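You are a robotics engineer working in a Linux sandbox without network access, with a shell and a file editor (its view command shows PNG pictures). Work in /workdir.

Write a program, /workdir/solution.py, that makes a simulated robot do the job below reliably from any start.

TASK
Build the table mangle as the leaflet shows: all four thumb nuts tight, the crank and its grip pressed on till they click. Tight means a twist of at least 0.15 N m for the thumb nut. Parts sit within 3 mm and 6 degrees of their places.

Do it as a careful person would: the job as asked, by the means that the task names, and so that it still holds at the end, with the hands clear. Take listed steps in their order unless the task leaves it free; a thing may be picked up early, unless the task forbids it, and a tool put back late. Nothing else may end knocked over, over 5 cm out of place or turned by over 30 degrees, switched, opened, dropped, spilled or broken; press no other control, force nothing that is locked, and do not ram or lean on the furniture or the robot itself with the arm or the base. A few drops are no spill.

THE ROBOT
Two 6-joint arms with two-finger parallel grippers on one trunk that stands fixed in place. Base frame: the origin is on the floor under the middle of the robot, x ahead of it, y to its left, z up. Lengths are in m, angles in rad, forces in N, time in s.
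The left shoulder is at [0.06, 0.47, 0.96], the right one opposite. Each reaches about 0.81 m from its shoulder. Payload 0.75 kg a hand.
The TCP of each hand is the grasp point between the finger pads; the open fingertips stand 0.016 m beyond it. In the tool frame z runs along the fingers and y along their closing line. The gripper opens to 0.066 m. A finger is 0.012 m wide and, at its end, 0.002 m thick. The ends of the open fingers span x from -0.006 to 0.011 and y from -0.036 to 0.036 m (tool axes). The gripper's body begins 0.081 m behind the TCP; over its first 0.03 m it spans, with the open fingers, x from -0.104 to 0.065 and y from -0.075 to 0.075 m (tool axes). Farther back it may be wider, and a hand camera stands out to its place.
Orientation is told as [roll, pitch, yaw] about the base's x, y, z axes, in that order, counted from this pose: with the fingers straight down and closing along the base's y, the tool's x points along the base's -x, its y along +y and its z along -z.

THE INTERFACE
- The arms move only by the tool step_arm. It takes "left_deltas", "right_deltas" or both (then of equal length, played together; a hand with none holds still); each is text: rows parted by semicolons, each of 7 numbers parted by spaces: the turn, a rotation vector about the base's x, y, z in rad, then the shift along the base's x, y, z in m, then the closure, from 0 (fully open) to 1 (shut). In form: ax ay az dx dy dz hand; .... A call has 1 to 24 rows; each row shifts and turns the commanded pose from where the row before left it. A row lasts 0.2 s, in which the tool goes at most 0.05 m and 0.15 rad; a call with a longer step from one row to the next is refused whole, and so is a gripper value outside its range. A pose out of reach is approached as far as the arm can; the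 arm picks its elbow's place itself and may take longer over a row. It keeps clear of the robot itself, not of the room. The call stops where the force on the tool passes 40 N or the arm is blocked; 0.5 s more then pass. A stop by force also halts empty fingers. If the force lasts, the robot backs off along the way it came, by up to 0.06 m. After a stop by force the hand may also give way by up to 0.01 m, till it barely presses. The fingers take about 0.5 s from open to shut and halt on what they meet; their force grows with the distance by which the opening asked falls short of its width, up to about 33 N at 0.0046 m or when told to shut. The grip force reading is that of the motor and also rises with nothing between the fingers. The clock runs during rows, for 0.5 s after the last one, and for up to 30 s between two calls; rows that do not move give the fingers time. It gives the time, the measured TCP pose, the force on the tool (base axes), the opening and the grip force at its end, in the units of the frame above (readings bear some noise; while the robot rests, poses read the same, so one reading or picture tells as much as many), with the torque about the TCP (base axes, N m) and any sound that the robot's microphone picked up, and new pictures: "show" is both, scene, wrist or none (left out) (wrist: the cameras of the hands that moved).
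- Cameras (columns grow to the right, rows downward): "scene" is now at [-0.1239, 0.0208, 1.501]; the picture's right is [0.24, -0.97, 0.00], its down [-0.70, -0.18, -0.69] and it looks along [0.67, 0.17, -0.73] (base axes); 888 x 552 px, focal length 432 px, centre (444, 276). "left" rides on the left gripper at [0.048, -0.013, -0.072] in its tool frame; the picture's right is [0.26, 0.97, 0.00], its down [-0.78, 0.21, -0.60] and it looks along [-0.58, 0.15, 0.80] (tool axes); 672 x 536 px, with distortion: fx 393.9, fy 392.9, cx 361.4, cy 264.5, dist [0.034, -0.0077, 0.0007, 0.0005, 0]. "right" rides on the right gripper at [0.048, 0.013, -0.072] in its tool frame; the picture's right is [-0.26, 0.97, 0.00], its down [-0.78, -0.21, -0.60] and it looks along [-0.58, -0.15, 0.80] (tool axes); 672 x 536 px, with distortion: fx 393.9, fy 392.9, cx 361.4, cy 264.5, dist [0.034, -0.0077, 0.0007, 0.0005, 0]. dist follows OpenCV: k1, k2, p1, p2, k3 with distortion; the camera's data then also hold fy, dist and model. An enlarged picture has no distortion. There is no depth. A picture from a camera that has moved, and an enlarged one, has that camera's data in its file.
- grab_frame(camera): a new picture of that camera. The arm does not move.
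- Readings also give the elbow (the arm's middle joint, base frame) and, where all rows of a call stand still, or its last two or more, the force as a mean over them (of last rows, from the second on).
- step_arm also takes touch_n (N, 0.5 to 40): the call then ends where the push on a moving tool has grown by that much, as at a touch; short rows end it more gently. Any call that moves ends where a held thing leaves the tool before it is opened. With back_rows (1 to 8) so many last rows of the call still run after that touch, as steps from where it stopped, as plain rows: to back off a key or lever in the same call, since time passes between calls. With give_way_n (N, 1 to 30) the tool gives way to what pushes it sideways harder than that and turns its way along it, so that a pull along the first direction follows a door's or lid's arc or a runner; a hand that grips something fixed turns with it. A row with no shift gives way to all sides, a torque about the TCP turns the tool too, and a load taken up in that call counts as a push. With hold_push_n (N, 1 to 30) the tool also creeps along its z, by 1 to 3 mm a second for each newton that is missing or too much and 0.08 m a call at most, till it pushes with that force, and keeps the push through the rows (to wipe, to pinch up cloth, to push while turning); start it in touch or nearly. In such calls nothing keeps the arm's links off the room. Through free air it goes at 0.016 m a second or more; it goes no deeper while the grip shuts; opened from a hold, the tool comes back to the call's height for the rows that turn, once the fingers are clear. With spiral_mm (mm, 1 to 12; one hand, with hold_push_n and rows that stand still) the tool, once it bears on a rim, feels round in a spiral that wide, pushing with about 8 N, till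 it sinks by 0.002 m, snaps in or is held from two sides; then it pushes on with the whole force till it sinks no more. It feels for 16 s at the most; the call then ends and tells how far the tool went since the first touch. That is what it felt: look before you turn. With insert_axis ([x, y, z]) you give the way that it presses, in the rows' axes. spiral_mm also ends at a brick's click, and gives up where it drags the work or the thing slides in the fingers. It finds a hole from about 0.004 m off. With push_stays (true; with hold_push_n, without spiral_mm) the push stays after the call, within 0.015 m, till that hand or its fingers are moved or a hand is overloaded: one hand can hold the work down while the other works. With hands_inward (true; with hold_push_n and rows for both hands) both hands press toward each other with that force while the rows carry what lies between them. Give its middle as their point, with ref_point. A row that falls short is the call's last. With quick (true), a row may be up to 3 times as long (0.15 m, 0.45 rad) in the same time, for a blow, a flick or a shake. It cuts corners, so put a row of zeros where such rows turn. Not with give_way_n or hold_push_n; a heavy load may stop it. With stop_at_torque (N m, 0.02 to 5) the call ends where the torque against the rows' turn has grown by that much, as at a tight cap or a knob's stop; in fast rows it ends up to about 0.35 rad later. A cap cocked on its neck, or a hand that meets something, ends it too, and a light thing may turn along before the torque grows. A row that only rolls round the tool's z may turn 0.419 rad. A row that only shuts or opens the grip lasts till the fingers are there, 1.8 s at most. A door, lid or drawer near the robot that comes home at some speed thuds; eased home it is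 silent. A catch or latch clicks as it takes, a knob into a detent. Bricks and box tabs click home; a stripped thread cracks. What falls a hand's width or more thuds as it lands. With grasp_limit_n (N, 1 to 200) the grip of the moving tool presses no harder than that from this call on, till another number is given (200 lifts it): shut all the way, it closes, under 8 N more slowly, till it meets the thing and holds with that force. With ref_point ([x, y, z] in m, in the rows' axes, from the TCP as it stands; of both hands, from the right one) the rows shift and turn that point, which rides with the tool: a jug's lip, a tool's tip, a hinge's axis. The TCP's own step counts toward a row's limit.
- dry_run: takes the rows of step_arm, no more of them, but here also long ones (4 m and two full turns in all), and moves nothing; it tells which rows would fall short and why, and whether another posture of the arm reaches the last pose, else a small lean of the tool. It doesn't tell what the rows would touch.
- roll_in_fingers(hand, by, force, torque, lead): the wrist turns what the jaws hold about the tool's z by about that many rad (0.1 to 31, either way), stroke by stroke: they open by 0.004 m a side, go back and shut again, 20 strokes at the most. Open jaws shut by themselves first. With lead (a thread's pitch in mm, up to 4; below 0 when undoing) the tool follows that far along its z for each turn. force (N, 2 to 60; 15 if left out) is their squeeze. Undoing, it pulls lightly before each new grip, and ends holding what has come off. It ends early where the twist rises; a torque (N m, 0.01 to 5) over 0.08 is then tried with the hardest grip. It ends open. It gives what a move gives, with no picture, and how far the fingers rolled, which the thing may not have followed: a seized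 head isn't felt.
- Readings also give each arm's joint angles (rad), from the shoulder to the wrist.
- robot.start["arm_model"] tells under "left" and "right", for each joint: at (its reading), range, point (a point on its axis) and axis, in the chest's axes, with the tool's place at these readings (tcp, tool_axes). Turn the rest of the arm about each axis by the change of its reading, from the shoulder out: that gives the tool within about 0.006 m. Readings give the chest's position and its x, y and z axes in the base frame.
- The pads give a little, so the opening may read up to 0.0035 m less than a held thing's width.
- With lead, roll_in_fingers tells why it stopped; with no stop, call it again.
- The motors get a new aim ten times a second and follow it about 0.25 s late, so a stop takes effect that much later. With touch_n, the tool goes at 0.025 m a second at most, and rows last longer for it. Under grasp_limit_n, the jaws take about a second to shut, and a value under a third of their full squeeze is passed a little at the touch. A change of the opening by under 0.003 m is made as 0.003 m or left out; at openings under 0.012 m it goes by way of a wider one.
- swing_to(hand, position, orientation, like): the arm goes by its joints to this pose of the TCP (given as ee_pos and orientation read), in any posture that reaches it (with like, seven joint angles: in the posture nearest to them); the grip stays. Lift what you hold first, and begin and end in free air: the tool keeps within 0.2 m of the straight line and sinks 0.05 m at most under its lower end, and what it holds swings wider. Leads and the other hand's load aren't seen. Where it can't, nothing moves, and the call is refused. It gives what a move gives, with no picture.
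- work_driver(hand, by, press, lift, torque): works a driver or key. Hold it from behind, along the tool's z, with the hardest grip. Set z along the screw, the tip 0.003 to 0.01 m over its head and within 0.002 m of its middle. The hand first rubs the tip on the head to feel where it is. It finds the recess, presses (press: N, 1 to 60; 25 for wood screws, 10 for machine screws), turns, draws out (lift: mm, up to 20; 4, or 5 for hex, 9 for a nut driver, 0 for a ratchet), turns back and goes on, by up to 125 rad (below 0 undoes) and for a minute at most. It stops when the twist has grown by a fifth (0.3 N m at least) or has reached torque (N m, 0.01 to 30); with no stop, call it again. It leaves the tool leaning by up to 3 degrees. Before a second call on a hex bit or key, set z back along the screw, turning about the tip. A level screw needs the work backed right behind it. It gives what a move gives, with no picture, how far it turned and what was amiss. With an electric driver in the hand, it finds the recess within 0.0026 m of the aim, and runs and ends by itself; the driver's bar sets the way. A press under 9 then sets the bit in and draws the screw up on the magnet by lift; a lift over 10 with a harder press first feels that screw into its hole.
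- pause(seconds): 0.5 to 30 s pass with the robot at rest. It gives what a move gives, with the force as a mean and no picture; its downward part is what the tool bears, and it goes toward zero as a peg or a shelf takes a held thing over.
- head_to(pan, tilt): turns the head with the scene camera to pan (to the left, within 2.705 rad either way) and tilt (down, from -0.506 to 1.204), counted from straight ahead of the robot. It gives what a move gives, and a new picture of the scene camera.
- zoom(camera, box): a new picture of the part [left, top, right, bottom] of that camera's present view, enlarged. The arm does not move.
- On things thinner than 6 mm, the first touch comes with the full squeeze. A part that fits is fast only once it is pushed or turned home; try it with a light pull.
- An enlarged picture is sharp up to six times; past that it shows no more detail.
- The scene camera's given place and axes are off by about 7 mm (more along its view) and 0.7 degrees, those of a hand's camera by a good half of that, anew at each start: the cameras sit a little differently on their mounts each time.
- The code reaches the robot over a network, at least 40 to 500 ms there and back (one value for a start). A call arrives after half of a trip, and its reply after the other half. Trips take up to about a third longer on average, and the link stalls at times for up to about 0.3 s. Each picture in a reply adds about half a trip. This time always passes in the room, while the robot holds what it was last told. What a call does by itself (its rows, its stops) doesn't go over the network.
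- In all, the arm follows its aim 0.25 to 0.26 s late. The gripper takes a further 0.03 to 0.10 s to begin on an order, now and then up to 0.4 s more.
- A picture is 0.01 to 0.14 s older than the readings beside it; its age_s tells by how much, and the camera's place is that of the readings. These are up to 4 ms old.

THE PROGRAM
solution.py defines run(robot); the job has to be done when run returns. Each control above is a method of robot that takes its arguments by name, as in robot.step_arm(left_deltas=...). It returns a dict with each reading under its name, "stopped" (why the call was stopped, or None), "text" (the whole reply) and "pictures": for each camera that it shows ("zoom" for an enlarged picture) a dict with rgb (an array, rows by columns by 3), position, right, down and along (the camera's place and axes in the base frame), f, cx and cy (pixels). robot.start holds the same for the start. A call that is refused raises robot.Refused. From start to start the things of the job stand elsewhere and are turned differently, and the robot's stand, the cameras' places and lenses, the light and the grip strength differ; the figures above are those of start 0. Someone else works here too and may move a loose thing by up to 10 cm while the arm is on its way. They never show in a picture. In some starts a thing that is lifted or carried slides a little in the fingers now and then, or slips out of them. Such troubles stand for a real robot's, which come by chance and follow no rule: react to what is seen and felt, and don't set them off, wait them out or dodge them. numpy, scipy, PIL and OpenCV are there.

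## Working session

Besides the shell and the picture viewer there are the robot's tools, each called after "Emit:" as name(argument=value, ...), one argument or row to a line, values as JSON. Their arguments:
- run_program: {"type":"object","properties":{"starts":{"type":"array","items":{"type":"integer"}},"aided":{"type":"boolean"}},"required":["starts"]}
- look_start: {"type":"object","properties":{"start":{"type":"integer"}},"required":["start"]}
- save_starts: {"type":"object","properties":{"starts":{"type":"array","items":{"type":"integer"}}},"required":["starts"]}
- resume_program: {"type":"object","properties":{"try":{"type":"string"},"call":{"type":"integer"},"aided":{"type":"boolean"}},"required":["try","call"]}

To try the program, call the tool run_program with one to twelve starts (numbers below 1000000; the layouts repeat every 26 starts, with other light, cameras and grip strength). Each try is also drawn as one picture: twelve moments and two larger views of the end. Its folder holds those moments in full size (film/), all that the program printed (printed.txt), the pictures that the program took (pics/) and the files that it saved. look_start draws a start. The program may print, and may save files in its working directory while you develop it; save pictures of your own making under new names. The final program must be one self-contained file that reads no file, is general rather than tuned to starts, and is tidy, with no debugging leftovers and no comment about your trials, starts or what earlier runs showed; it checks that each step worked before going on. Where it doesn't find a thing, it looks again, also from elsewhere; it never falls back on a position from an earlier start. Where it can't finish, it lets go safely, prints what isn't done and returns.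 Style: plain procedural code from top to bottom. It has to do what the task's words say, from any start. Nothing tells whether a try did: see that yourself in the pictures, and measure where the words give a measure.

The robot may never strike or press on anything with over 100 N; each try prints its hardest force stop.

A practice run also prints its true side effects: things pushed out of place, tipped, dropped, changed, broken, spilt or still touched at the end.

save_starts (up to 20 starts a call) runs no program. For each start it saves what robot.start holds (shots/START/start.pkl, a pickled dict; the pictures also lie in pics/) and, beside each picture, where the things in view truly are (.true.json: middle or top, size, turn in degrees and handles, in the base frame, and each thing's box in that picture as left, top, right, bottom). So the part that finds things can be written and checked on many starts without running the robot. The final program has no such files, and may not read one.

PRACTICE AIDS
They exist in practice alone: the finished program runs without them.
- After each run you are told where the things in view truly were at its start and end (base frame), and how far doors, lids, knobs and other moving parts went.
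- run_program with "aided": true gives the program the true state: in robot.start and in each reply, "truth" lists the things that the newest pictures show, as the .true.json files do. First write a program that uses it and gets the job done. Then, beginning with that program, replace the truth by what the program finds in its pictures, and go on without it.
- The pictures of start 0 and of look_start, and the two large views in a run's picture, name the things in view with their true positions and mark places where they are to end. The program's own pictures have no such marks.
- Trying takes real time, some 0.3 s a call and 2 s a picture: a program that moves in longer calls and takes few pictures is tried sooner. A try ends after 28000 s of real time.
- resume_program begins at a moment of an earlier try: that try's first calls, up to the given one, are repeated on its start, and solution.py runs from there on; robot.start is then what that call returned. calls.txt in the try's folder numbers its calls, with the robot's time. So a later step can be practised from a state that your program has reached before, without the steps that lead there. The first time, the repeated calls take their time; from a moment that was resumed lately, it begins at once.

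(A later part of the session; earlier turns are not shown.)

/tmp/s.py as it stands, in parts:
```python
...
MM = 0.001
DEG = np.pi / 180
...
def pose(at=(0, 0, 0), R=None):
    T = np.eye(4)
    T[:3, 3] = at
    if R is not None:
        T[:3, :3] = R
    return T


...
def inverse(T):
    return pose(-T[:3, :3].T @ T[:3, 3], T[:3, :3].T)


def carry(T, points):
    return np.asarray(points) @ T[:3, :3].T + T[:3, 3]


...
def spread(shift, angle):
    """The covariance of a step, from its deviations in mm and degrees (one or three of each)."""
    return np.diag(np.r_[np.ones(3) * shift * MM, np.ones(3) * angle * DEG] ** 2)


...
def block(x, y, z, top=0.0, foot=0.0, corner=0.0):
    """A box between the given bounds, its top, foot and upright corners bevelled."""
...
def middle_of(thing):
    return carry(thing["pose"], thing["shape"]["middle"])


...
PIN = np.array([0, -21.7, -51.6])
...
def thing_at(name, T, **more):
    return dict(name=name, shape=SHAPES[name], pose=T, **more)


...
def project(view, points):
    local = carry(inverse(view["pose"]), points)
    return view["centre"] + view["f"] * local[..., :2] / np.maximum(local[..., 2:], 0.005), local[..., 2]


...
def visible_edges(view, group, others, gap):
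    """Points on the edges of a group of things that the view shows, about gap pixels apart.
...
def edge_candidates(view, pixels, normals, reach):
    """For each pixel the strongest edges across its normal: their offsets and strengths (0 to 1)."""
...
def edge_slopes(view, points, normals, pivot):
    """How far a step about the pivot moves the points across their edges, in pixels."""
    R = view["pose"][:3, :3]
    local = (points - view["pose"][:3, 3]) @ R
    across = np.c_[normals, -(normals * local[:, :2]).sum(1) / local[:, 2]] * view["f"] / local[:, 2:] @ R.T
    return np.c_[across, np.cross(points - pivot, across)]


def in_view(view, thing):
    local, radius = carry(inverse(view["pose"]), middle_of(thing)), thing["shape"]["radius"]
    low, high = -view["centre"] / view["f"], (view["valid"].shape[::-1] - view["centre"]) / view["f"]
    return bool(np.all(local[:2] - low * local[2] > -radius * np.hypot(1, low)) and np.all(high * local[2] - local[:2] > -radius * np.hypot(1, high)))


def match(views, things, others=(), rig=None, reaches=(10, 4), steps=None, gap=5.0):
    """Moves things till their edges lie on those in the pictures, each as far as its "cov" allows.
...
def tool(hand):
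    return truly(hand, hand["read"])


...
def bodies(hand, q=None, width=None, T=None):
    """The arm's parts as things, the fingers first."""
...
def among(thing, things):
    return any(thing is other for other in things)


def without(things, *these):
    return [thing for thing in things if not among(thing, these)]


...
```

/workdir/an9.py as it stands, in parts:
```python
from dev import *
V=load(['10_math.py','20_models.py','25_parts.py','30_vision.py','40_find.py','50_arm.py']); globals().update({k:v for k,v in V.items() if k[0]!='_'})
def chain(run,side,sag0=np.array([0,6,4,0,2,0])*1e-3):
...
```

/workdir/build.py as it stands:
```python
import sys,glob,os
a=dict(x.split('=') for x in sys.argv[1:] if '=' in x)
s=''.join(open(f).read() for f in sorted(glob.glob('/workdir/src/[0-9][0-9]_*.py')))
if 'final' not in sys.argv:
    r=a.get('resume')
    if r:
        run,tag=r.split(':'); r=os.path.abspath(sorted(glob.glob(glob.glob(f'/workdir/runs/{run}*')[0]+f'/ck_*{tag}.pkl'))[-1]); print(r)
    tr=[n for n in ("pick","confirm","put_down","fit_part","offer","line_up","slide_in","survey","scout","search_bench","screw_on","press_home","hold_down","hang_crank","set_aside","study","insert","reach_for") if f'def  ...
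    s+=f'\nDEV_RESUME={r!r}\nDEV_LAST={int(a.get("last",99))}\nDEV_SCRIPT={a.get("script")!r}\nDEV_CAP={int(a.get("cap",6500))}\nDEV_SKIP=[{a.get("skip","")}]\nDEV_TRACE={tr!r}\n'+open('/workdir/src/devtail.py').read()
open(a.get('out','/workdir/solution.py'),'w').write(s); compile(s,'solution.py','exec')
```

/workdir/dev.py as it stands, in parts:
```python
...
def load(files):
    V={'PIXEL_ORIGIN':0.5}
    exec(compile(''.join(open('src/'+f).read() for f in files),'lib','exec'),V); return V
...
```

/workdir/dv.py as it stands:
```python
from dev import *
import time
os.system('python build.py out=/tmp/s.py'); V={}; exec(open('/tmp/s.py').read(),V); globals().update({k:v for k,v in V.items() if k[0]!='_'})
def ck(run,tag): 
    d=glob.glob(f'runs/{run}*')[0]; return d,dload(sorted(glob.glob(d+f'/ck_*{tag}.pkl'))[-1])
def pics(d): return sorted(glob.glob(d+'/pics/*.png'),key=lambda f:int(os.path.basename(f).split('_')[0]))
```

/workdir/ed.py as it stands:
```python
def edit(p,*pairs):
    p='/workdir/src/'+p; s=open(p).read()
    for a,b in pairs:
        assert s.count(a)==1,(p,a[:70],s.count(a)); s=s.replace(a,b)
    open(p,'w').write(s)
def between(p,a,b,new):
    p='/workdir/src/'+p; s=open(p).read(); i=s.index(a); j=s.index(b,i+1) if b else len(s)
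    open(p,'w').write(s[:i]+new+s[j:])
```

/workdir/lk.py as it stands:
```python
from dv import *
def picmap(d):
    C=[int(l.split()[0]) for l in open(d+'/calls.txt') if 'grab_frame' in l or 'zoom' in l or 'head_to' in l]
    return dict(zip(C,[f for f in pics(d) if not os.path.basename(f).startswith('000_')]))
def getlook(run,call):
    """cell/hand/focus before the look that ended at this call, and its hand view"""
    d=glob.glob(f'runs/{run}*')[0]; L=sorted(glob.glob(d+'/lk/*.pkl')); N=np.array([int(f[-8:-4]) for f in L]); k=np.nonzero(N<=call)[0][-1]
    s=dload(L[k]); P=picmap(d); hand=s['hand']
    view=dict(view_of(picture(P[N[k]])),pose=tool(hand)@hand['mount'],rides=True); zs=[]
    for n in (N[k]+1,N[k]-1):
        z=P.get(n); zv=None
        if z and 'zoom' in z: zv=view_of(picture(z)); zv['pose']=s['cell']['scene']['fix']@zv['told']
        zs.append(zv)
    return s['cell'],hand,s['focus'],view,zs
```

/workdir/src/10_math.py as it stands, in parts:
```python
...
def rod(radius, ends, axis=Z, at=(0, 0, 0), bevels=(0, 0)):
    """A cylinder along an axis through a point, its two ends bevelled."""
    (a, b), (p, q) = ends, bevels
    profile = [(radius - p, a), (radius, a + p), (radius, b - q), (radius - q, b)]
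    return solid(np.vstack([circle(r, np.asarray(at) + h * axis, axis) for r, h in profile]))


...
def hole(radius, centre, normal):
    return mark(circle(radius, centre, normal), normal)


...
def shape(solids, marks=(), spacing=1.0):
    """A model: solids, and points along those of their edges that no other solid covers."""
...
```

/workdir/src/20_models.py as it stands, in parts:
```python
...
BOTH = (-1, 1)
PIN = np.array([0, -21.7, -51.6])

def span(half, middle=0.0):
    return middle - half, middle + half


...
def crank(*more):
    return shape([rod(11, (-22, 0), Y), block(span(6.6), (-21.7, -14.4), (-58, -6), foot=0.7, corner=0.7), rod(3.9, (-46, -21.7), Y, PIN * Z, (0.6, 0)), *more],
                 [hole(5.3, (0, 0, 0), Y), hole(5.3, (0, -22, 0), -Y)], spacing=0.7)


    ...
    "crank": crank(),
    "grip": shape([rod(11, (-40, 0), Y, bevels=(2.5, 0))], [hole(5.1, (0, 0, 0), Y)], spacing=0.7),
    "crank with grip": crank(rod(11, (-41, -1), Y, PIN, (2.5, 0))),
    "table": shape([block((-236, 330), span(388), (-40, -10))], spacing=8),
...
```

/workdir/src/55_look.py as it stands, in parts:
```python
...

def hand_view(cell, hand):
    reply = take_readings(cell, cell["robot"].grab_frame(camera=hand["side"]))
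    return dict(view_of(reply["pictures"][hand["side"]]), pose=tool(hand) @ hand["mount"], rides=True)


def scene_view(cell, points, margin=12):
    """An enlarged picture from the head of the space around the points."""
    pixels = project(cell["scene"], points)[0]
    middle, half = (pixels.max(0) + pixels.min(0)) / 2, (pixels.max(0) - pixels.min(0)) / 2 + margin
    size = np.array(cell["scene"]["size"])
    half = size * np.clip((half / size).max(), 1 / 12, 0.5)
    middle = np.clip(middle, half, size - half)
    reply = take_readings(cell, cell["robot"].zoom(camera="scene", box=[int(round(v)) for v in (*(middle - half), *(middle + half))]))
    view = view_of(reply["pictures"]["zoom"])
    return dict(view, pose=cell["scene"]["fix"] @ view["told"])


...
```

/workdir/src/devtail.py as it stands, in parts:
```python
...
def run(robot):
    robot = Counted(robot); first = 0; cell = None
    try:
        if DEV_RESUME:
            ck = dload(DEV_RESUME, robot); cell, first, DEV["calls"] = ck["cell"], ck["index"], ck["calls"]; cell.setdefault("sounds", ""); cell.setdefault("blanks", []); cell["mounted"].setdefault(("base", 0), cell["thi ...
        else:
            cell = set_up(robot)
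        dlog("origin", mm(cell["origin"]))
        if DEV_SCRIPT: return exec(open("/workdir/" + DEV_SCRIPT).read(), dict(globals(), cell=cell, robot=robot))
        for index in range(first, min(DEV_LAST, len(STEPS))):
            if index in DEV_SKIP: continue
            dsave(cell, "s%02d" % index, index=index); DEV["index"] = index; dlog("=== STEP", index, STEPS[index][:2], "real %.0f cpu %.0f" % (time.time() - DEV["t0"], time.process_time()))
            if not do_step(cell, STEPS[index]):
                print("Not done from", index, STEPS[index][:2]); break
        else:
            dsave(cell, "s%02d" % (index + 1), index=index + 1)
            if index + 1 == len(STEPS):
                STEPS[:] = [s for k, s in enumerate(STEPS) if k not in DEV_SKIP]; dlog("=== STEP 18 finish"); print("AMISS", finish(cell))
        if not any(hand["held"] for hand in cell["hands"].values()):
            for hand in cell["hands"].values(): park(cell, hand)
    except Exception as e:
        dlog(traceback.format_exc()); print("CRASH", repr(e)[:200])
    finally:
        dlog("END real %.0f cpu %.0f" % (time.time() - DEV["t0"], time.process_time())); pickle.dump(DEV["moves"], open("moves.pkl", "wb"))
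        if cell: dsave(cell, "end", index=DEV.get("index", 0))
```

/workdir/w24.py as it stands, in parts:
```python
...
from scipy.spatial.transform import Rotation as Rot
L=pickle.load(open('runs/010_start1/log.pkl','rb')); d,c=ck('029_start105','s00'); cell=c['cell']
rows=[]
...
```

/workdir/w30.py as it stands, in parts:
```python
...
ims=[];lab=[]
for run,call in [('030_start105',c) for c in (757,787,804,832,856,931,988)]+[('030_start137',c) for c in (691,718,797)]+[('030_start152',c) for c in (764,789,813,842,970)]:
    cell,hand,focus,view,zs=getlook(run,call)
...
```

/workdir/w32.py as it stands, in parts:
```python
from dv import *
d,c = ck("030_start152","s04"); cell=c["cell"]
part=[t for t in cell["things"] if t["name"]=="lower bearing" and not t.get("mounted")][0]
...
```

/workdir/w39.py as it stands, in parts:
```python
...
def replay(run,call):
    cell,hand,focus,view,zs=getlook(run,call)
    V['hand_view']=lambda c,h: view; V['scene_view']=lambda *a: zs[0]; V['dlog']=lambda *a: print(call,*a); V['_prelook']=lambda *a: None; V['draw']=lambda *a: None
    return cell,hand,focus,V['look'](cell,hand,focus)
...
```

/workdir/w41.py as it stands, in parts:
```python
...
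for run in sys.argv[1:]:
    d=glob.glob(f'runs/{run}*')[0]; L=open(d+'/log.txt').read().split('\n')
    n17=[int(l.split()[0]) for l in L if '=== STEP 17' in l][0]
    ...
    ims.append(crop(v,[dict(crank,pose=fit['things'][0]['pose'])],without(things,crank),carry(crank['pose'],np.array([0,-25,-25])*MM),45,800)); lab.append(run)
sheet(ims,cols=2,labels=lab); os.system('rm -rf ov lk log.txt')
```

View /workdir/pics/m.png

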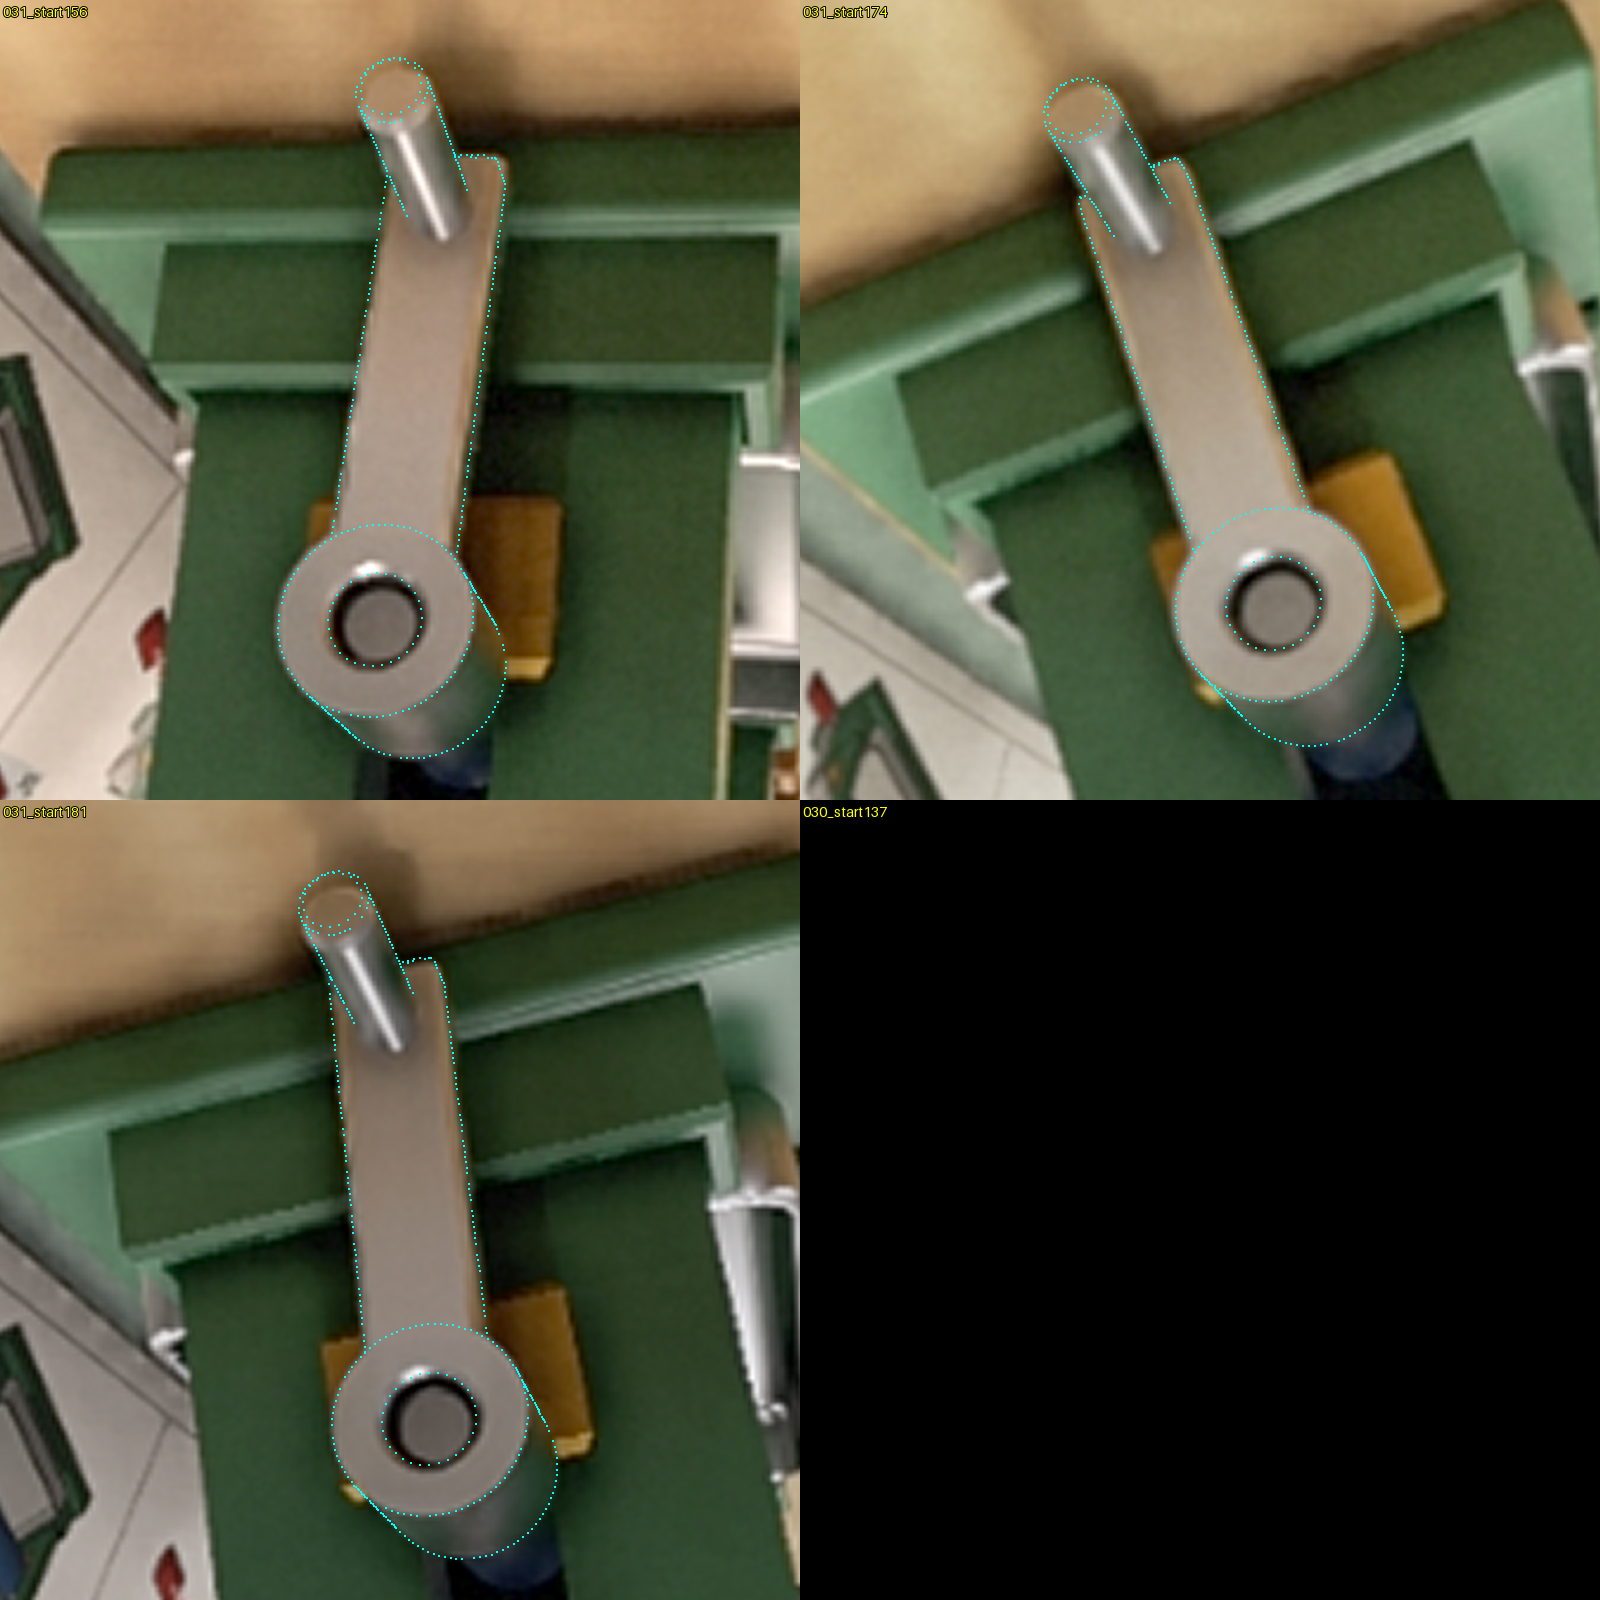

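```bash
cd /workdir && cat > w42.py <<'E'
from lk import *
import re,sys,pickle
V['dlog']=lambda *a: None; V['_prelook']=lambda *a: None; V['draw']=lambda *a: None
out=[]
for run in ['030_start105','030_start137','030_start152','031_start174','031_start181','031_start156','029_start105']:
    d=glob.glob(f'runs/{run}*')[0]; L=open(d+'/log.txt').read().split('\n')
    n16=[int(l.split()[0]) for l in L if '=== STEP 16' in l][0]
    n18=([int(l.split()[0]) for l in L if '=== STEP 18' in l]+[99999])[0]
    calls=[int(l.split()[0]) for l in L if re.match(r'\s*\d+\s+\d+\s+look',l) and n16<int(l.split()[0])<n18 and 'LOST' not in l and '|' in l]
    calls=calls[:70:2]
    for call in calls:
        try:
            cell,hand,focus,view,zs=getlook(run,call)
            V['hand_view']=lambda c,h: view; V['scene_view']=lambda *a: zs[0] or dict(view,rides=False)
            v=V['look'](cell,hand,focus)
        except Exception as e: print(run,call,repr(e)[:80]); continue
        if v is None: continue
        for t in cell['things']:
            if t['name'] in('crank','grip') and (t is hand['held'] or among(t,focus)) and t.get('score',0)>.45:
                out.append((run,call,t['name'],t is hand['held'],{k:x for k,x in v.items() if k!='smooth'},t['pose'],[(o['name'],o['pose'],o.get('margin',0)) for o in without(cell['things'],t)+[dict(b,margin=.6*MM) for b in bodies(hand,T=tool(hand))[:2]] if in_view(v,o)]))
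pickle.dump(out,open('/tmp/cg.pkl','wb')); print(len(out)); os.system('rm -rf ov lk log.txt')
E
time python w42.py
```

```text
029_start105 1223 IndexError('index -1 is out of bounds for axis 0 with size 0')
029_start105 1230 IndexError('index -1 is out of bounds for axis 0 with size 0')
029_start105 1237 IndexError('index -1 is out of bounds for axis 0 with size 0')
029_start105 1241 IndexError('index -1 is out of bounds for axis 0 with size 0')
029_start105 1250 IndexError('index -1 is out of bounds for axis 0 with size 0')
029_start105 1257 IndexError('index -1 is out of bounds for axis 0 with size 0')
029_start105 1272 IndexError('index -1 is out of bounds for axis 0 with size 0')
029_start105 1279 IndexError('index -1 is out of bounds for axis 0 with size 0')
029_start105 1286 IndexError('index -1 is out of bounds for axis 0 with size 0')
029_start105 1294 IndexError('index -1 is out of bounds for axis 0 with size 0')
029_start105 1306 IndexError('index -1 is out of bounds for axis 0 with size 0')
029_start105 1313 IndexError('index -1 is out of bounds for axis 0 with size 0')
029_start105 1321 IndexError('index -1 is out of bounds for axis 0 with size 0')
029_start105 1329 IndexError('index -1 is out of bounds for axis 0 with size 0')
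029_start105 1340 IndexError('index -1 is out of bounds for axis 0 with size 0')
029_start105 1347 IndexError('index -1 is out of bounds for axis 0 with size 0')
029_start105 1352 IndexError('index -1 is out of bounds for axis 0 with size 0')
029_start105 1364 IndexError('index -1 is out of bounds for axis 0 with size 0')
029_start105 1374 IndexError('index -1 is out of bounds for axis 0 with size 0')
029_start105 1381 IndexError('index -1 is out of bounds for axis 0 with size 0')
029_start105 1385 IndexError('index -1 is out of bounds for axis 0 with size 0')
029_start105 1391 IndexError('index -1 is out of bounds for axis 0 with size 0')
029_start105 1407 IndexError('index -1 is out of bounds for axis 0 with size 0')
029_start105 1411 IndexError('index -1 is out of bounds for axis 0 with size 0')
029_start105 1420 IndexError('index -1 is out of bounds for axis 0 with size 0')
029_start105 1427 IndexError('index -1 is out of bounds for axis 0 with size 0')
029_start105 1433 IndexError('index -1 is out of bounds for axis 0 with size 0')
029_start105 1443 IndexError('index -1 is out of bounds for axis 0 with size 0')
029_start105 1456 IndexError('index -1 is out of bounds for axis 0 with size 0')
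029_start105 1466 IndexError('index -1 is out of bounds for axis 0 with size 0')
029_start105 1472 IndexError('index -1 is out of bounds for axis 0 with size 0')
029_start105 1482 IndexError('index -1 is out of bounds for axis 0 with size 0')
029_start105 1486 IndexError('index -1 is out of bounds for axis 0 with size 0')
029_start105 1492 IndexError('index -1 is out of bounds for axis 0 with size 0')
029_start105 1513 IndexError('index -1 is out of bounds for axis 0 with size 0')
205
real	2m30.634s
user	3m20.153s
sys	0m2.487s
```

```bash
cd /workdir && cat > w43.py <<'E'
from dv import *
import pickle
D=pickle.load(open('/tmp/cg.pkl','rb'))
def fields(name,P):
    P=P/MM; x,y,z=P.T; o=np.zeros_like(x); F={}
    if name=='crank':
        rp=np.hypot(x,z-PIN[2]); pin=(y<-21.75)&(rp<4.5); rh=np.hypot(x,z); hub=(rh>10.5)&(rh<11.1)&~pin&((np.abs(x)>6.7)|(z>0)|(y>-14)); arm=~pin&~hub&(rh>11.1); holes=(rh<6)
        F['pin z']=np.c_[o,o,o+1]*pin[:,None]; F['pin r']=np.c_[x,o,z-PIN[2]]/np.maximum(rp,1)[:,None]*pin[:,None]; F['pin len']=np.c_[o,o-1,o]*(pin&(y<-44))[:,None]
        F['hub len']=np.c_[o,o+1,o]*((hub|holes)&(y>-1))[:,None]; F['hole r']=np.c_[x,o,z]/np.maximum(rh,1)[:,None]*holes[:,None]
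        F['hub r']=np.c_[x,o,z]/np.maximum(rh,1)[:,None]*hub[:,None]
        F['arm w']=np.c_[np.sign(x),o,o]*arm[:,None]; F['arm end']=np.c_[o,o,o-1]*(arm&(z<-57))[:,None]; F['arm out']=np.c_[o,o-1,o]*(arm&(y<-20))[:,None]; F['arm in']=np.c_[o,o+1,o]*(arm&(y>-16))[:,None]
    else:
        r=np.hypot(x,z); rad=np.c_[x,o,z]/r[:,None]
        F['r']=rad*(r>10.5)[:,None]; F['len']=np.c_[o,o-1,o]*(y<-30)[:,None]; F['bevel r']=rad*((r>7)&(r<10))[:,None]; F['bevel y']=np.c_[o,o+1,o]*((r>10.5)&(y<-36))[:,None]; F['hole']=rad*(r<6)[:,None]
    return F
for name in ('crank','grip'):
  for sel in ('all','held','free'):
    rows=[]
    for run,call,nm,held,v,T,oth in D:
        if nm!=name or sel=='held' and not held or sel=='free' and held: continue
        v=dict(v,smooth={}); t=thing_at(name,T); others=[dict(thing_at(n,P),margin=m) for n,P,m in oth]
        pts,nor,outl,_=visible_edges(v,[t],others,3.0)
        if len(pts)<40: continue
        off,st=edge_candidates(v,project(v,pts)[0],nor,4); S=edge_slopes(v,pts,nor,middle_of(t)); F=fields(name,carry(inverse(T),pts))
        A=np.column_stack([(S[:,:3]*(f@T[:3,:3].T)).sum(1)*MM for f in F.values()]); rows.append((S*np.r_[[MM]*3,[DEG]*3],A,off,st,held))
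    p=np.zeros(len(F)); xs=[np.zeros(6) for _ in rows]
    for width in (2,1.5,1,1,.8,.8,.8):
        H=np.eye(len(p))*1.; b=np.zeros(len(p)); keep=[]
        for (S,A,off,st,held),x in zip(rows,xs):
            sh=st*np.exp(-.5*((off-(S@x+A@p)[:,None])/width)**2); tot=sh.sum(1)+1e-9; w=tot/(tot+.2)*np.minimum(tot,1)/(2*width)**2; r=(sh*off).sum(1)/tot
            Hx=S.T@(S*w[:,None])+np.eye(6)/(2. if held else .5)**2; Hxa=S.T@(A*w[:,None]); bx=S.T@(w*r); K=np.linalg.inv(Hx)
            H+=A.T@(A*w[:,None])-Hxa.T@K@Hxa; b+=A.T@(w*r)-Hxa.T@K@bx; keep.append((K,Hxa,bx))
        p=np.linalg.solve(H,b); xs=[K@(bx-Hxa@p) for K,Hxa,bx in keep]
    print(name,sel,len(rows),{k:'%.2f±%.2f'%(a,s) for k,a,s in zip(F,p,np.sqrt(np.diag(np.linalg.inv(H))))})
E
time python w43.py
```

```text
crank all 108 {'pin z': '0.16±0.04', 'pin r': '0.07±0.01', 'pin len': '-0.06±0.05', 'hub len': '0.12±0.05', 'hole r': '-0.12±0.02', 'hub r': '0.05±0.01', 'arm w': '0.07±0.02', 'arm end': '-0.03±0.04', 'arm out': '-0.09±0.03', 'arm in': '0.00±0.04'}
crank held 26 {'pin z': '0.59±0.18', 'pin r': '0.15±0.02', 'pin len': '0.12±0.10', 'hub len': '0.21±0.09', 'hole r': '0.05±0.04', 'hub r': '0.08±0.04', 'arm w': '-0.18±0.04', 'arm end': '-0.46±0.20', 'arm out': '0.08±0.05', 'arm in': '0.07±0.06'}
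crank free 82 {'pin z': '0.20±0.05', 'pin r': '-0.13±0.02', 'pin len': '-0.13±0.07', 'hub len': '0.05±0.06', 'hole r': '-0.14±0.02', 'hub r': '0.03±0.02', 'arm w': '0.09±0.02', 'arm end': '0.09±0.05', 'arm out': '-0.07±0.05', 'arm in': '-0.02±0.05'}
grip all 93 {'r': '0.00±0.01', 'len': '0.38±0.05', 'bevel r': '-0.53±0.02', 'bevel y': '0.55±0.02', 'hole': '0.09±0.08'}
grip held 75 {'r': '0.01±0.02', 'len': '0.37±0.09', 'bevel r': '-0.52±0.02', 'bevel y': '0.56±0.02', 'hole': '0.12±0.10'}
grip free 18 {'r': '-0.01±0.02', 'len': '0.40±0.07', 'bevel r': '-0.55±0.03', 'bevel y': '0.51±0.04', 'hole': '0.05±0.14'}
real	0m5.726s
user	0m5.143s
sys	0m0.800s
```

```bash
cd /workdir && grep -rl "grip" shots/*/pics/*.true.json start0/pics/*.json 2>/dev/null | head -3; sed -n 1,211p src/10_math.py | grep -n "def rod" -A22; python - <<'E'
from ed import *
edit('20_models.py',('PIN = np.array([0, -21.7, -51.6])','PIN = np.array([0, -21.7, -51.3])'),
 ('rod(3.9, (-46, -21.7), Y, PIN * Z, (0.6, 0))','rod(4, (-46, -21.7), Y, PIN * Z, (0.6, 0))'),
 ('shape([rod(11, (-40, 0), Y, bevels=(2.5, 0))], [hole(5.1, (0, 0, 0), Y)], spacing=0.7)','shape([rod(11, (-40.3, 0), Y, bevels=(3.05, 0))], [hole(5.2, (0, 0, 0), Y)], spacing=0.7)'),
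 ('rod(11, (-41, -1), Y, PIN, (2.5, 0))','rod(11, (-41, -1), Y, PIN, (3, 0))'))
E
python w43.py
```

```text
136:def rod(radius, ends, axis=Z, at=(0, 0, 0), bevels=(0, 0)):
137-    """A cylinder along an axis through a point, its two ends bevelled."""
138-    (a, b), (p, q) = ends, bevels
139-    profile = [(radius - p, a), (radius, a + p), (radius, b - q), (radius - q, b)]
140-    return solid(np.vstack([circle(r, np.asarray(at) + h * axis, axis) for r, h in profile]))
141-
142-
143-def mark(outline, normal):
144-    """The edges of a closed outline (mm) on a face, such as the rim of a hole."""
145-    outline = np.asarray(outline, float) * MM
146-    return np.array([[a, b, normal, normal] for a, b in zip(outline, np.roll(outline, 1, 0))])
147-
148-
149-def hole(radius, centre, normal):
150-    return mark(circle(radius, centre, normal), normal)
151-
152-
153-def square(x, y, z):
154-    return mark([(x[0], y[0], z), (x[1], y[0], z), (x[1], y[1], z), (x[0], y[1], z)], Z)
155-
156-
157-def depth_in(body, points):
158-    """How deep points lie in a solid (below zero: outside)."""
crank all 108 {'pin z': '0.16±0.04', 'pin r': '-0.03±0.01', 'pin len': '-0.04±0.05', 'hub len': '0.14±0.05', 'hole r': '-0.12±0.02', 'hub r': '0.05±0.01', 'arm w': '0.08±0.02', 'arm end': '-0.01±0.04', 'arm out': '-0.11±0.03', 'arm in': '-0.00±0.04'}
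crank held 26 {'pin z': '0.40±0.17', 'pin r': '0.05±0.02', 'pin len': '0.10±0.10', 'hub len': '0.20±0.09', 'hole r': '0.06±0.04', 'hub r': '0.08±0.04', 'arm w': '-0.16±0.04', 'arm end': '-0.53±0.20', 'arm out': '0.05±0.05', 'arm in': '0.09±0.06'}
crank free 82 {'pin z': '0.14±0.05', 'pin r': '-0.16±0.02', 'pin len': '-0.09±0.07', 'hub len': '0.05±0.06', 'hole r': '-0.15±0.02', 'hub r': '0.03±0.02', 'arm w': '0.09±0.02', 'arm end': '0.10±0.05', 'arm out': '-0.07±0.05', 'arm in': '-0.02±0.05'}
grip all 93 {'r': '0.01±0.01', 'len': '0.05±0.05', 'bevel r': '0.04±0.01', 'bevel y': '0.01±0.02', 'hole': '-0.01±0.08'}
grip held 75 {'r': '0.01±0.02', 'len': '0.02±0.09', 'bevel r': '0.04±0.02', 'bevel y': '0.02±0.02', 'hole': '0.01±0.10'}
grip free 18 {'r': '-0.01±0.02', 'len': '0.11±0.07', 'bevel r': '0.02±0.03', 'bevel y': '-0.02±0.04', 'hole': '-0.05±0.15'}
```

```bash
cd /workdir && for z in 51.0 50.7 50.4; do sed -i "s/^PIN = np.array(\[0, -21.7, -5[0-9.]*\])/PIN = np.array([0, -21.7, -$z])/" src/20_models.py; echo $z; python w43.py | grep crank | cut -c1-110; done
```

```text
51.0
crank all 108 {'pin z': '0.25±0.04', 'pin r': '-0.04±0.01', 'pin len': '-0.05±0.05', 'hub len': '0.15±0.05', '
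crank held 26 {'pin z': '0.27±0.17', 'pin r': '-0.04±0.02', 'pin len': '0.01±0.10', 'hub len': '0.21±0.09', 'h
crank free 82 {'pin z': '0.38±0.05', 'pin r': '-0.06±0.01', 'pin len': '-0.02±0.07', 'hub len': '0.06±0.06', '
50.7
crank all 108 {'pin z': '0.23±0.04', 'pin r': '-0.04±0.01', 'pin len': '-0.01±0.05', 'hub len': '0.19±0.05', '
crank held 26 {'pin z': '0.49±0.17', 'pin r': '-0.09±0.02', 'pin len': '-0.07±0.10', 'hub len': '0.25±0.09', '
crank free 82 {'pin z': '0.25±0.05', 'pin r': '-0.00±0.01', 'pin len': '0.00±0.07', 'hub len': '0.06±0.06', 'h
50.4
crank all 108 {'pin z': '0.05±0.04', 'pin r': '-0.03±0.01', 'pin len': '0.11±0.05', 'hub len': '0.14±0.05', 'h
crank held 26 {'pin z': '0.32±0.17', 'pin r': '-0.14±0.02', 'pin len': '0.11±0.10', 'hub len': '0.22±0.09', 'h
crank free 82 {'pin z': '0.04±0.05', 'pin r': '0.02±0.01', 'pin len': '0.04±0.07', 'hub len': '0.05±0.06', 'ho
```

```bash
cd /workdir && for z in 50.2 50.0 49.7 49.4; do sed -i "s/^PIN = np.array(\[0, -21.7, -[0-9.]*\])/PIN = np.array([0, -21.7, -$z])/" src/20_models.py; echo $z; python w43.py | grep crank | cut -c1-110; done
cat > w44.py <<'E'
from dv import *
import pickle
D=[x for x in pickle.load(open('/tmp/cg.pkl','rb')) if x[2]=='crank']
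zs=np.arange(-52.4,-48.5,.3); tot=np.zeros((2,len(zs)))
for run,call,nm,held,v,T,oth in D:
    v=dict(v,smooth={}); others=[dict(thing_at(n,P),margin=m) for n,P,m in oth]
    body=dict(thing_at('crank',T),shape=shape([rod(11, (-22, 0), Y), block(span(6.6), (-21.7, -14.4), (-58, -6), foot=0.7, corner=0.7)],[hole(5.3, (0, 0, 0), Y), hole(5.3, (0, -22, 0), -Y)], spacing=0.7),cov=spread(1,1))
    f=match([v],[body],others+[thing_at('crank',T)][:0],None,(4,3),gap=3); body=f['things'][0]
    pin=shape([rod(4, (-46, -21.7), Y, (0,0,0), (0.6, 0))],spacing=.5)
    for k,z in enumerate(zs):
        p=dict(thing_at('crank',body['pose']@pose(z*MM*Z)),shape=pin)
        pts,nor,outl,_=visible_edges(v,[p],others+[body],2.0)
        if len(pts)<10: continue
        off,st=edge_candidates(v,project(v,pts)[0],nor,3); tot[int(held),k]+=(st*np.exp(-.5*(off/.7)**2)).max(1).mean()
np.set_printoptions(precision=2); print(zs); print(tot)
E
python w44.py
```

```text
50.2
crank all 108 {'pin z': '-0.07±0.04', 'pin r': '0.01±0.01', 'pin len': '0.08±0.05', 'hub len': '0.13±0.05', 'h
crank held 26 {'pin z': '0.39±0.17', 'pin r': '0.02±0.02', 'pin len': '0.16±0.11', 'hub len': '0.20±0.09', 'ho
crank free 82 {'pin z': '-0.10±0.05', 'pin r': '0.02±0.01', 'pin len': '0.01±0.07', 'hub len': '0.05±0.06', 'h
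50.0
crank all 108 {'pin z': '-0.21±0.04', 'pin r': '0.04±0.01', 'pin len': '0.03±0.05', 'hub len': '0.14±0.05', 'h
crank held 26 {'pin z': '0.25±0.17', 'pin r': '0.04±0.02', 'pin len': '0.00±0.11', 'hub len': '0.17±0.09', 'ho
crank free 82 {'pin z': '-0.26±0.05', 'pin r': '0.02±0.01', 'pin len': '-0.00±0.07', 'hub len': '0.05±0.06', '
49.7
crank all 108 {'pin z': '-0.31±0.04', 'pin r': '-0.03±0.01', 'pin len': '-0.00±0.05', 'hub len': '0.16±0.05', 
crank held 26 {'pin z': '0.18±0.17', 'pin r': '-0.16±0.02', 'pin len': '-0.26±0.11', 'hub len': '0.22±0.09', '
crank free 82 {'pin z': '-0.42±0.05', 'pin r': '0.02±0.02', 'pin len': '0.01±0.07', 'hub len': '0.05±0.06', 'h
49.4
crank all 108 {'pin z': '-0.38±0.04', 'pin r': '-0.08±0.01', 'pin len': '0.03±0.05', 'hub len': '0.16±0.05', '
crank held 26 {'pin z': '0.08±0.17', 'pin r': '-0.14±0.02', 'pin len': '-0.16±0.11', 'hub len': '0.18±0.09', '
crank free 82 {'pin z': '-0.54±0.05', 'pin r': '-0.00±0.02', 'pin len': '0.04±0.07', 'hub len': '0.05±0.06', '
[-52.4 -52.1 -51.8 -51.5 -51.2 -50.9 -50.6 -50.3 -50.  -49.7 -49.4 -49.1 -48.8]
[[17.12 18.28 19.89 19.91 18.71 19.31 23.49 28.66 28.03 21.65 16.73 14.85 13.43]
 [ 3.51  4.07  4.24  4.91  5.13  5.56  5.96  6.44  5.4   4.71  5.39  4.28  2.68]]
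```

```bash
cd /workdir && sed -i "s/^PIN = np.array(\[0, -21.7, -[0-9.]*\])/PIN = np.array([0, -21.7, -50.1])/" src/20_models.py && grep -n "51\.[0-9]\|PIN" src/[0-9]*.py && python w43.py | grep crank; sed -n 1,109p src/83_nuts.py
```

```text
src/20_models.py:7:PIN = np.array([0, -21.7, -50.1])
src/20_models.py:25:    return shape([rod(11, (-22, 0), Y), block(span(6.6), (-21.7, -14.4), (-58, -6), foot=0.7, corner=0.7), rod(4, (-46, -21.7), Y, PIN * Z, (0.6, 0)), *more],
src/20_models.py:81:    "crank with grip": crank(rod(11, (-41, -1), Y, PIN, (3, 0))),
src/25_parts.py:53:        + around(Y, [(0, -31, -51.7)], 7.8, 1.5, 2.5) + [((0, -18, -22), X, 13.2, 2, 2), ((0, -18, -24), Y, 7.3, 3, 2)]),
src/84_crank.py:66:    handle, width = ((PIN - 26 * Y) * MM, 22 * MM) if ("grip", 0) in cell["mounted"] else ((PIN - 17 * Y) * MM, 7.8 * MM)
src/85_mount.py:26:PINCH_FORCES = (4, 8, 12)
src/85_mount.py:40:        return pose(carry(poses[0], PIN * MM), turn_between(Y, poses[0][:3, 1])), -poses[0][:3, 1]
src/85_mount.py:154:        press(cell, hand, seat_of(cell, step)[1], hand["grasp"][:3, 3], PINCH_FORCES)
crank all 108 {'pin z': '-0.13±0.04', 'pin r': '0.03±0.01', 'pin len': '0.06±0.05', 'hub len': '0.13±0.05', 'hole r': '-0.13±0.02', 'hub r': '0.06±0.01', 'arm w': '0.08±0.01', 'arm end': '0.11±0.04', 'arm out': '-0.07±0.03', 'arm in': '-0.01±0.04'}
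crank held 26 {'pin z': '0.32±0.17', 'pin r': '0.03±0.02', 'pin len': '0.12±0.11', 'hub len': '0.19±0.09', 'hole r': '0.06±0.04', 'hub r': '0.08±0.04', 'arm w': '-0.18±0.04', 'arm end': '-0.47±0.20', 'arm out': '0.08±0.05', 'arm in': '0.09±0.06'}
crank free 82 {'pin z': '-0.17±0.05', 'pin r': '0.02±0.01', 'pin len': '-0.00±0.07', 'hub len': '0.05±0.06', 'hole r': '-0.16±0.02', 'hub r': '0.04±0.01', 'arm w': '0.08±0.02', 'arm end': '0.15±0.05', 'arm out': '-0.03±0.05', 'arm in': '-0.01±0.05'}


# ---------------------------------------------------------------- turning the thumb nuts

PITCH = 1.0 * MM
NUT_WIDTH = 21.6 * MM
NUT_OPENING = 29.5 * MM
NUT_SEAT = 167.3 * MM
NUT_POINT = np.array([2.8, 0, 16]) * MM
ORBIT = 0.3
ROLL_FRICTION = 0.05
TIGHT = 0.18


def around_nut(nut, R):
    """The tool's pose, turned by R, that has the nut between the fingertips. Leaning, they reach higher and farther."""
    return pose(carry(nut["pose"], (13.5 + 6 * R[2, 2]) * MM * Z) + 1.5 * MM * R[:, 2] * [1, 1, 0] - R @ NUT_POINT, R)


def orbit(cell, hand, nut, angle, sink=0.0):
    """Swings the tool clockwise round a nut's axis."""
    centre = middle_of(nut)
    return glide(cell, hand, pose(-sink * Z) @ about(centre, -angle * nut["pose"][:3, 2]) @ tool(hand), 6 * MM, centre, contact=True)


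def turning_stance(cell, nut):
    """The hand that turns a nut, and its orientation: as upright as its reach allows."""
    obstacles, options = without(cell["things"], nut) + screens_of(cell)[:3], []
    for hand in cell["hands"].values():
        outward = unit((middle_of(nut) - hand["shoulder"]) * [1, 1, 0])
        for lean in np.arange(0, 64, 3) * DEG:
            for yaw in np.arange(-60, 61, 15) * DEG:
                R = turn(yaw * Z) @ turn(np.cross(outward, Z) * lean) @ turn_between(X, outward) @ FINGERS_DOWN
                poses = np.array([around_nut(nut, turn(angle * Z) @ R) for angle in (-ORBIT, 0, ORBIT)])
                options.append((posture_cost(hand, poses, 0).max() + 8 * lean + 0.3 * abs(yaw), hand, R, poses))
    for room in (2 * MM, LEAST_ROOM):
        for cost, hand, R, poses in sorted(options, key=lambda option: option[0]):
            if cost < NEVER and all(room_at(hand, T, NUT_OPENING, obstacles) > room for T in poses):
                return hand, R
    return None, None


def swing_room(cell, hand, nut, R):
    """How far the wrist may roll each way with the fingertips staying on the nut's rim."""
    obstacles = without(obstacles_for(cell, hand), nut)
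    for swing in np.arange(0.8, 0.25, -0.05):
        poses = [around_nut(nut, R) @ pose(R=turn(share * swing * Z)) for share in (-1, -0.5, 0.5, 1)]
        if all(abs(T[2, 1]) < 0.22 and room_at(hand, T, NUT_OPENING, obstacles) > 1.5 * MM for T in poses):
            return swing
    return 0.25


def watch_nut(cell, hand, nut):
    """How high the nut stands over its seat, or None if the pictures don't show it on its stud."""
    for _ in range(2):
        nut["cov"] = spread((0.7, 0.7, 1.5), 1.5)
        if look(cell, hand, [nut]) and nut["score"] > 0.3:
            return nut["pose"][2, 3] - NUT_SEAT
    return None


def spin(cell, hand, nut, R, drop):
    """Spins a nut down its thread by about so much, in quick strokes of the wrist with a light grip."""
    loose, light = closure_for(NUT_OPENING), closure_for(NUT_WIDTH - 3 * MM)
    swing = swing_room(cell, hand, nut, R)
    strokes = 2 if swing > 0.41 else 3
    rolls, closures = zip(*([(-swing, loose), (-swing, light), (swing, light), (swing, light), (swing, loose)] * strokes + [(0, loose)]))
    gain = strokes * 2 * swing * -R[2, 2] / (2 * np.pi) * PITCH
    for _ in range(int(drop / gain + 0.8)):
        settle(cell, hand, around_nut(nut, R), 1.8 * MM, NUT_POINT, 0.01, 0.5 * Z)
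        send(cell, hand, [hand["aim"] + [0, 0, 0, 0, 0, hand["sign"] * roll] for roll in rolls], closures, quick=True)
        nut["pose"] = pose(-0.8 * min(gain, max(nut["pose"][2, 3] - NUT_SEAT, 0)) * Z) @ nut["pose"]


def wrench(cell, hand, nut, R, least):
    """One stroke round the nut's own axis with the hardest grip, of at least so many steps. Gives the twist that it took."""
    start, twist = around_nut(nut, turn(ORBIT * Z) @ R) @ pose(-0.8 * MM * X), 0.0
    glide(cell, hand, start, 10 * MM, middle_of(nut))
    settle(cell, hand, start, 1.4 * MM, NUT_POINT, 0.01, 0.5 * Z)
    set_fingers(cell, hand, 0.0)
    for count in range(4):
        if hand["width"] > NUT_WIDTH - 2.5 * MM and (count < least or twist < TIGHT):
            orbit(cell, hand, nut, ORBIT / 2)
            twist = max(twist, (-hand["wrench"][3:] @ hand["read"][:3, 2] - ROLL_FRICTION) / -R[2, 2])
    let_go(cell, hand, NUT_OPENING)
    return twist


def screw_on(cell, nut):
    """Spins a nut that stands on its stud down till it stops, then tightens it. False if that doesn't work."""
    hand, R = turning_stance(cell, nut)
    nut["cov"] = spread((0.7, 0.7, 1.2), 1.5)
    if hand is None or not reach_for(cell, hand, nut, inverse(nut["pose"]) @ around_nut(nut, R), NUT_WIDTH):
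        return False
    set_fingers(cell, hand, NUT_OPENING)
    height, stalls, tight = nut["pose"][2, 3] - NUT_SEAT, 0, False
    while not tight and stalls < 5 and height is not None:
        drop = np.clip(height, 0.8 * MM, 2 * MM)
        spin(cell, hand, nut, R, drop)
        before, height = height, watch_nut(cell, hand, nut)
        if height is not None and before - height < 0.4 * drop:
            stalls += 1
            if height < 3.5 * MM:
                first = wrench(cell, hand, nut, R, 4)
                tight = first > TIGHT / 2 and wrench(cell, hand, nut, R, 1) > TIGHT and (first > TIGHT or wrench(cell, hand, nut, R, 1) > TIGHT)
                glide(cell, hand, around_nut(nut, R), 10 * MM, middle_of(nut))
    withdraw(cell, hand)
    nut["tight"] = tight
    return tight
```

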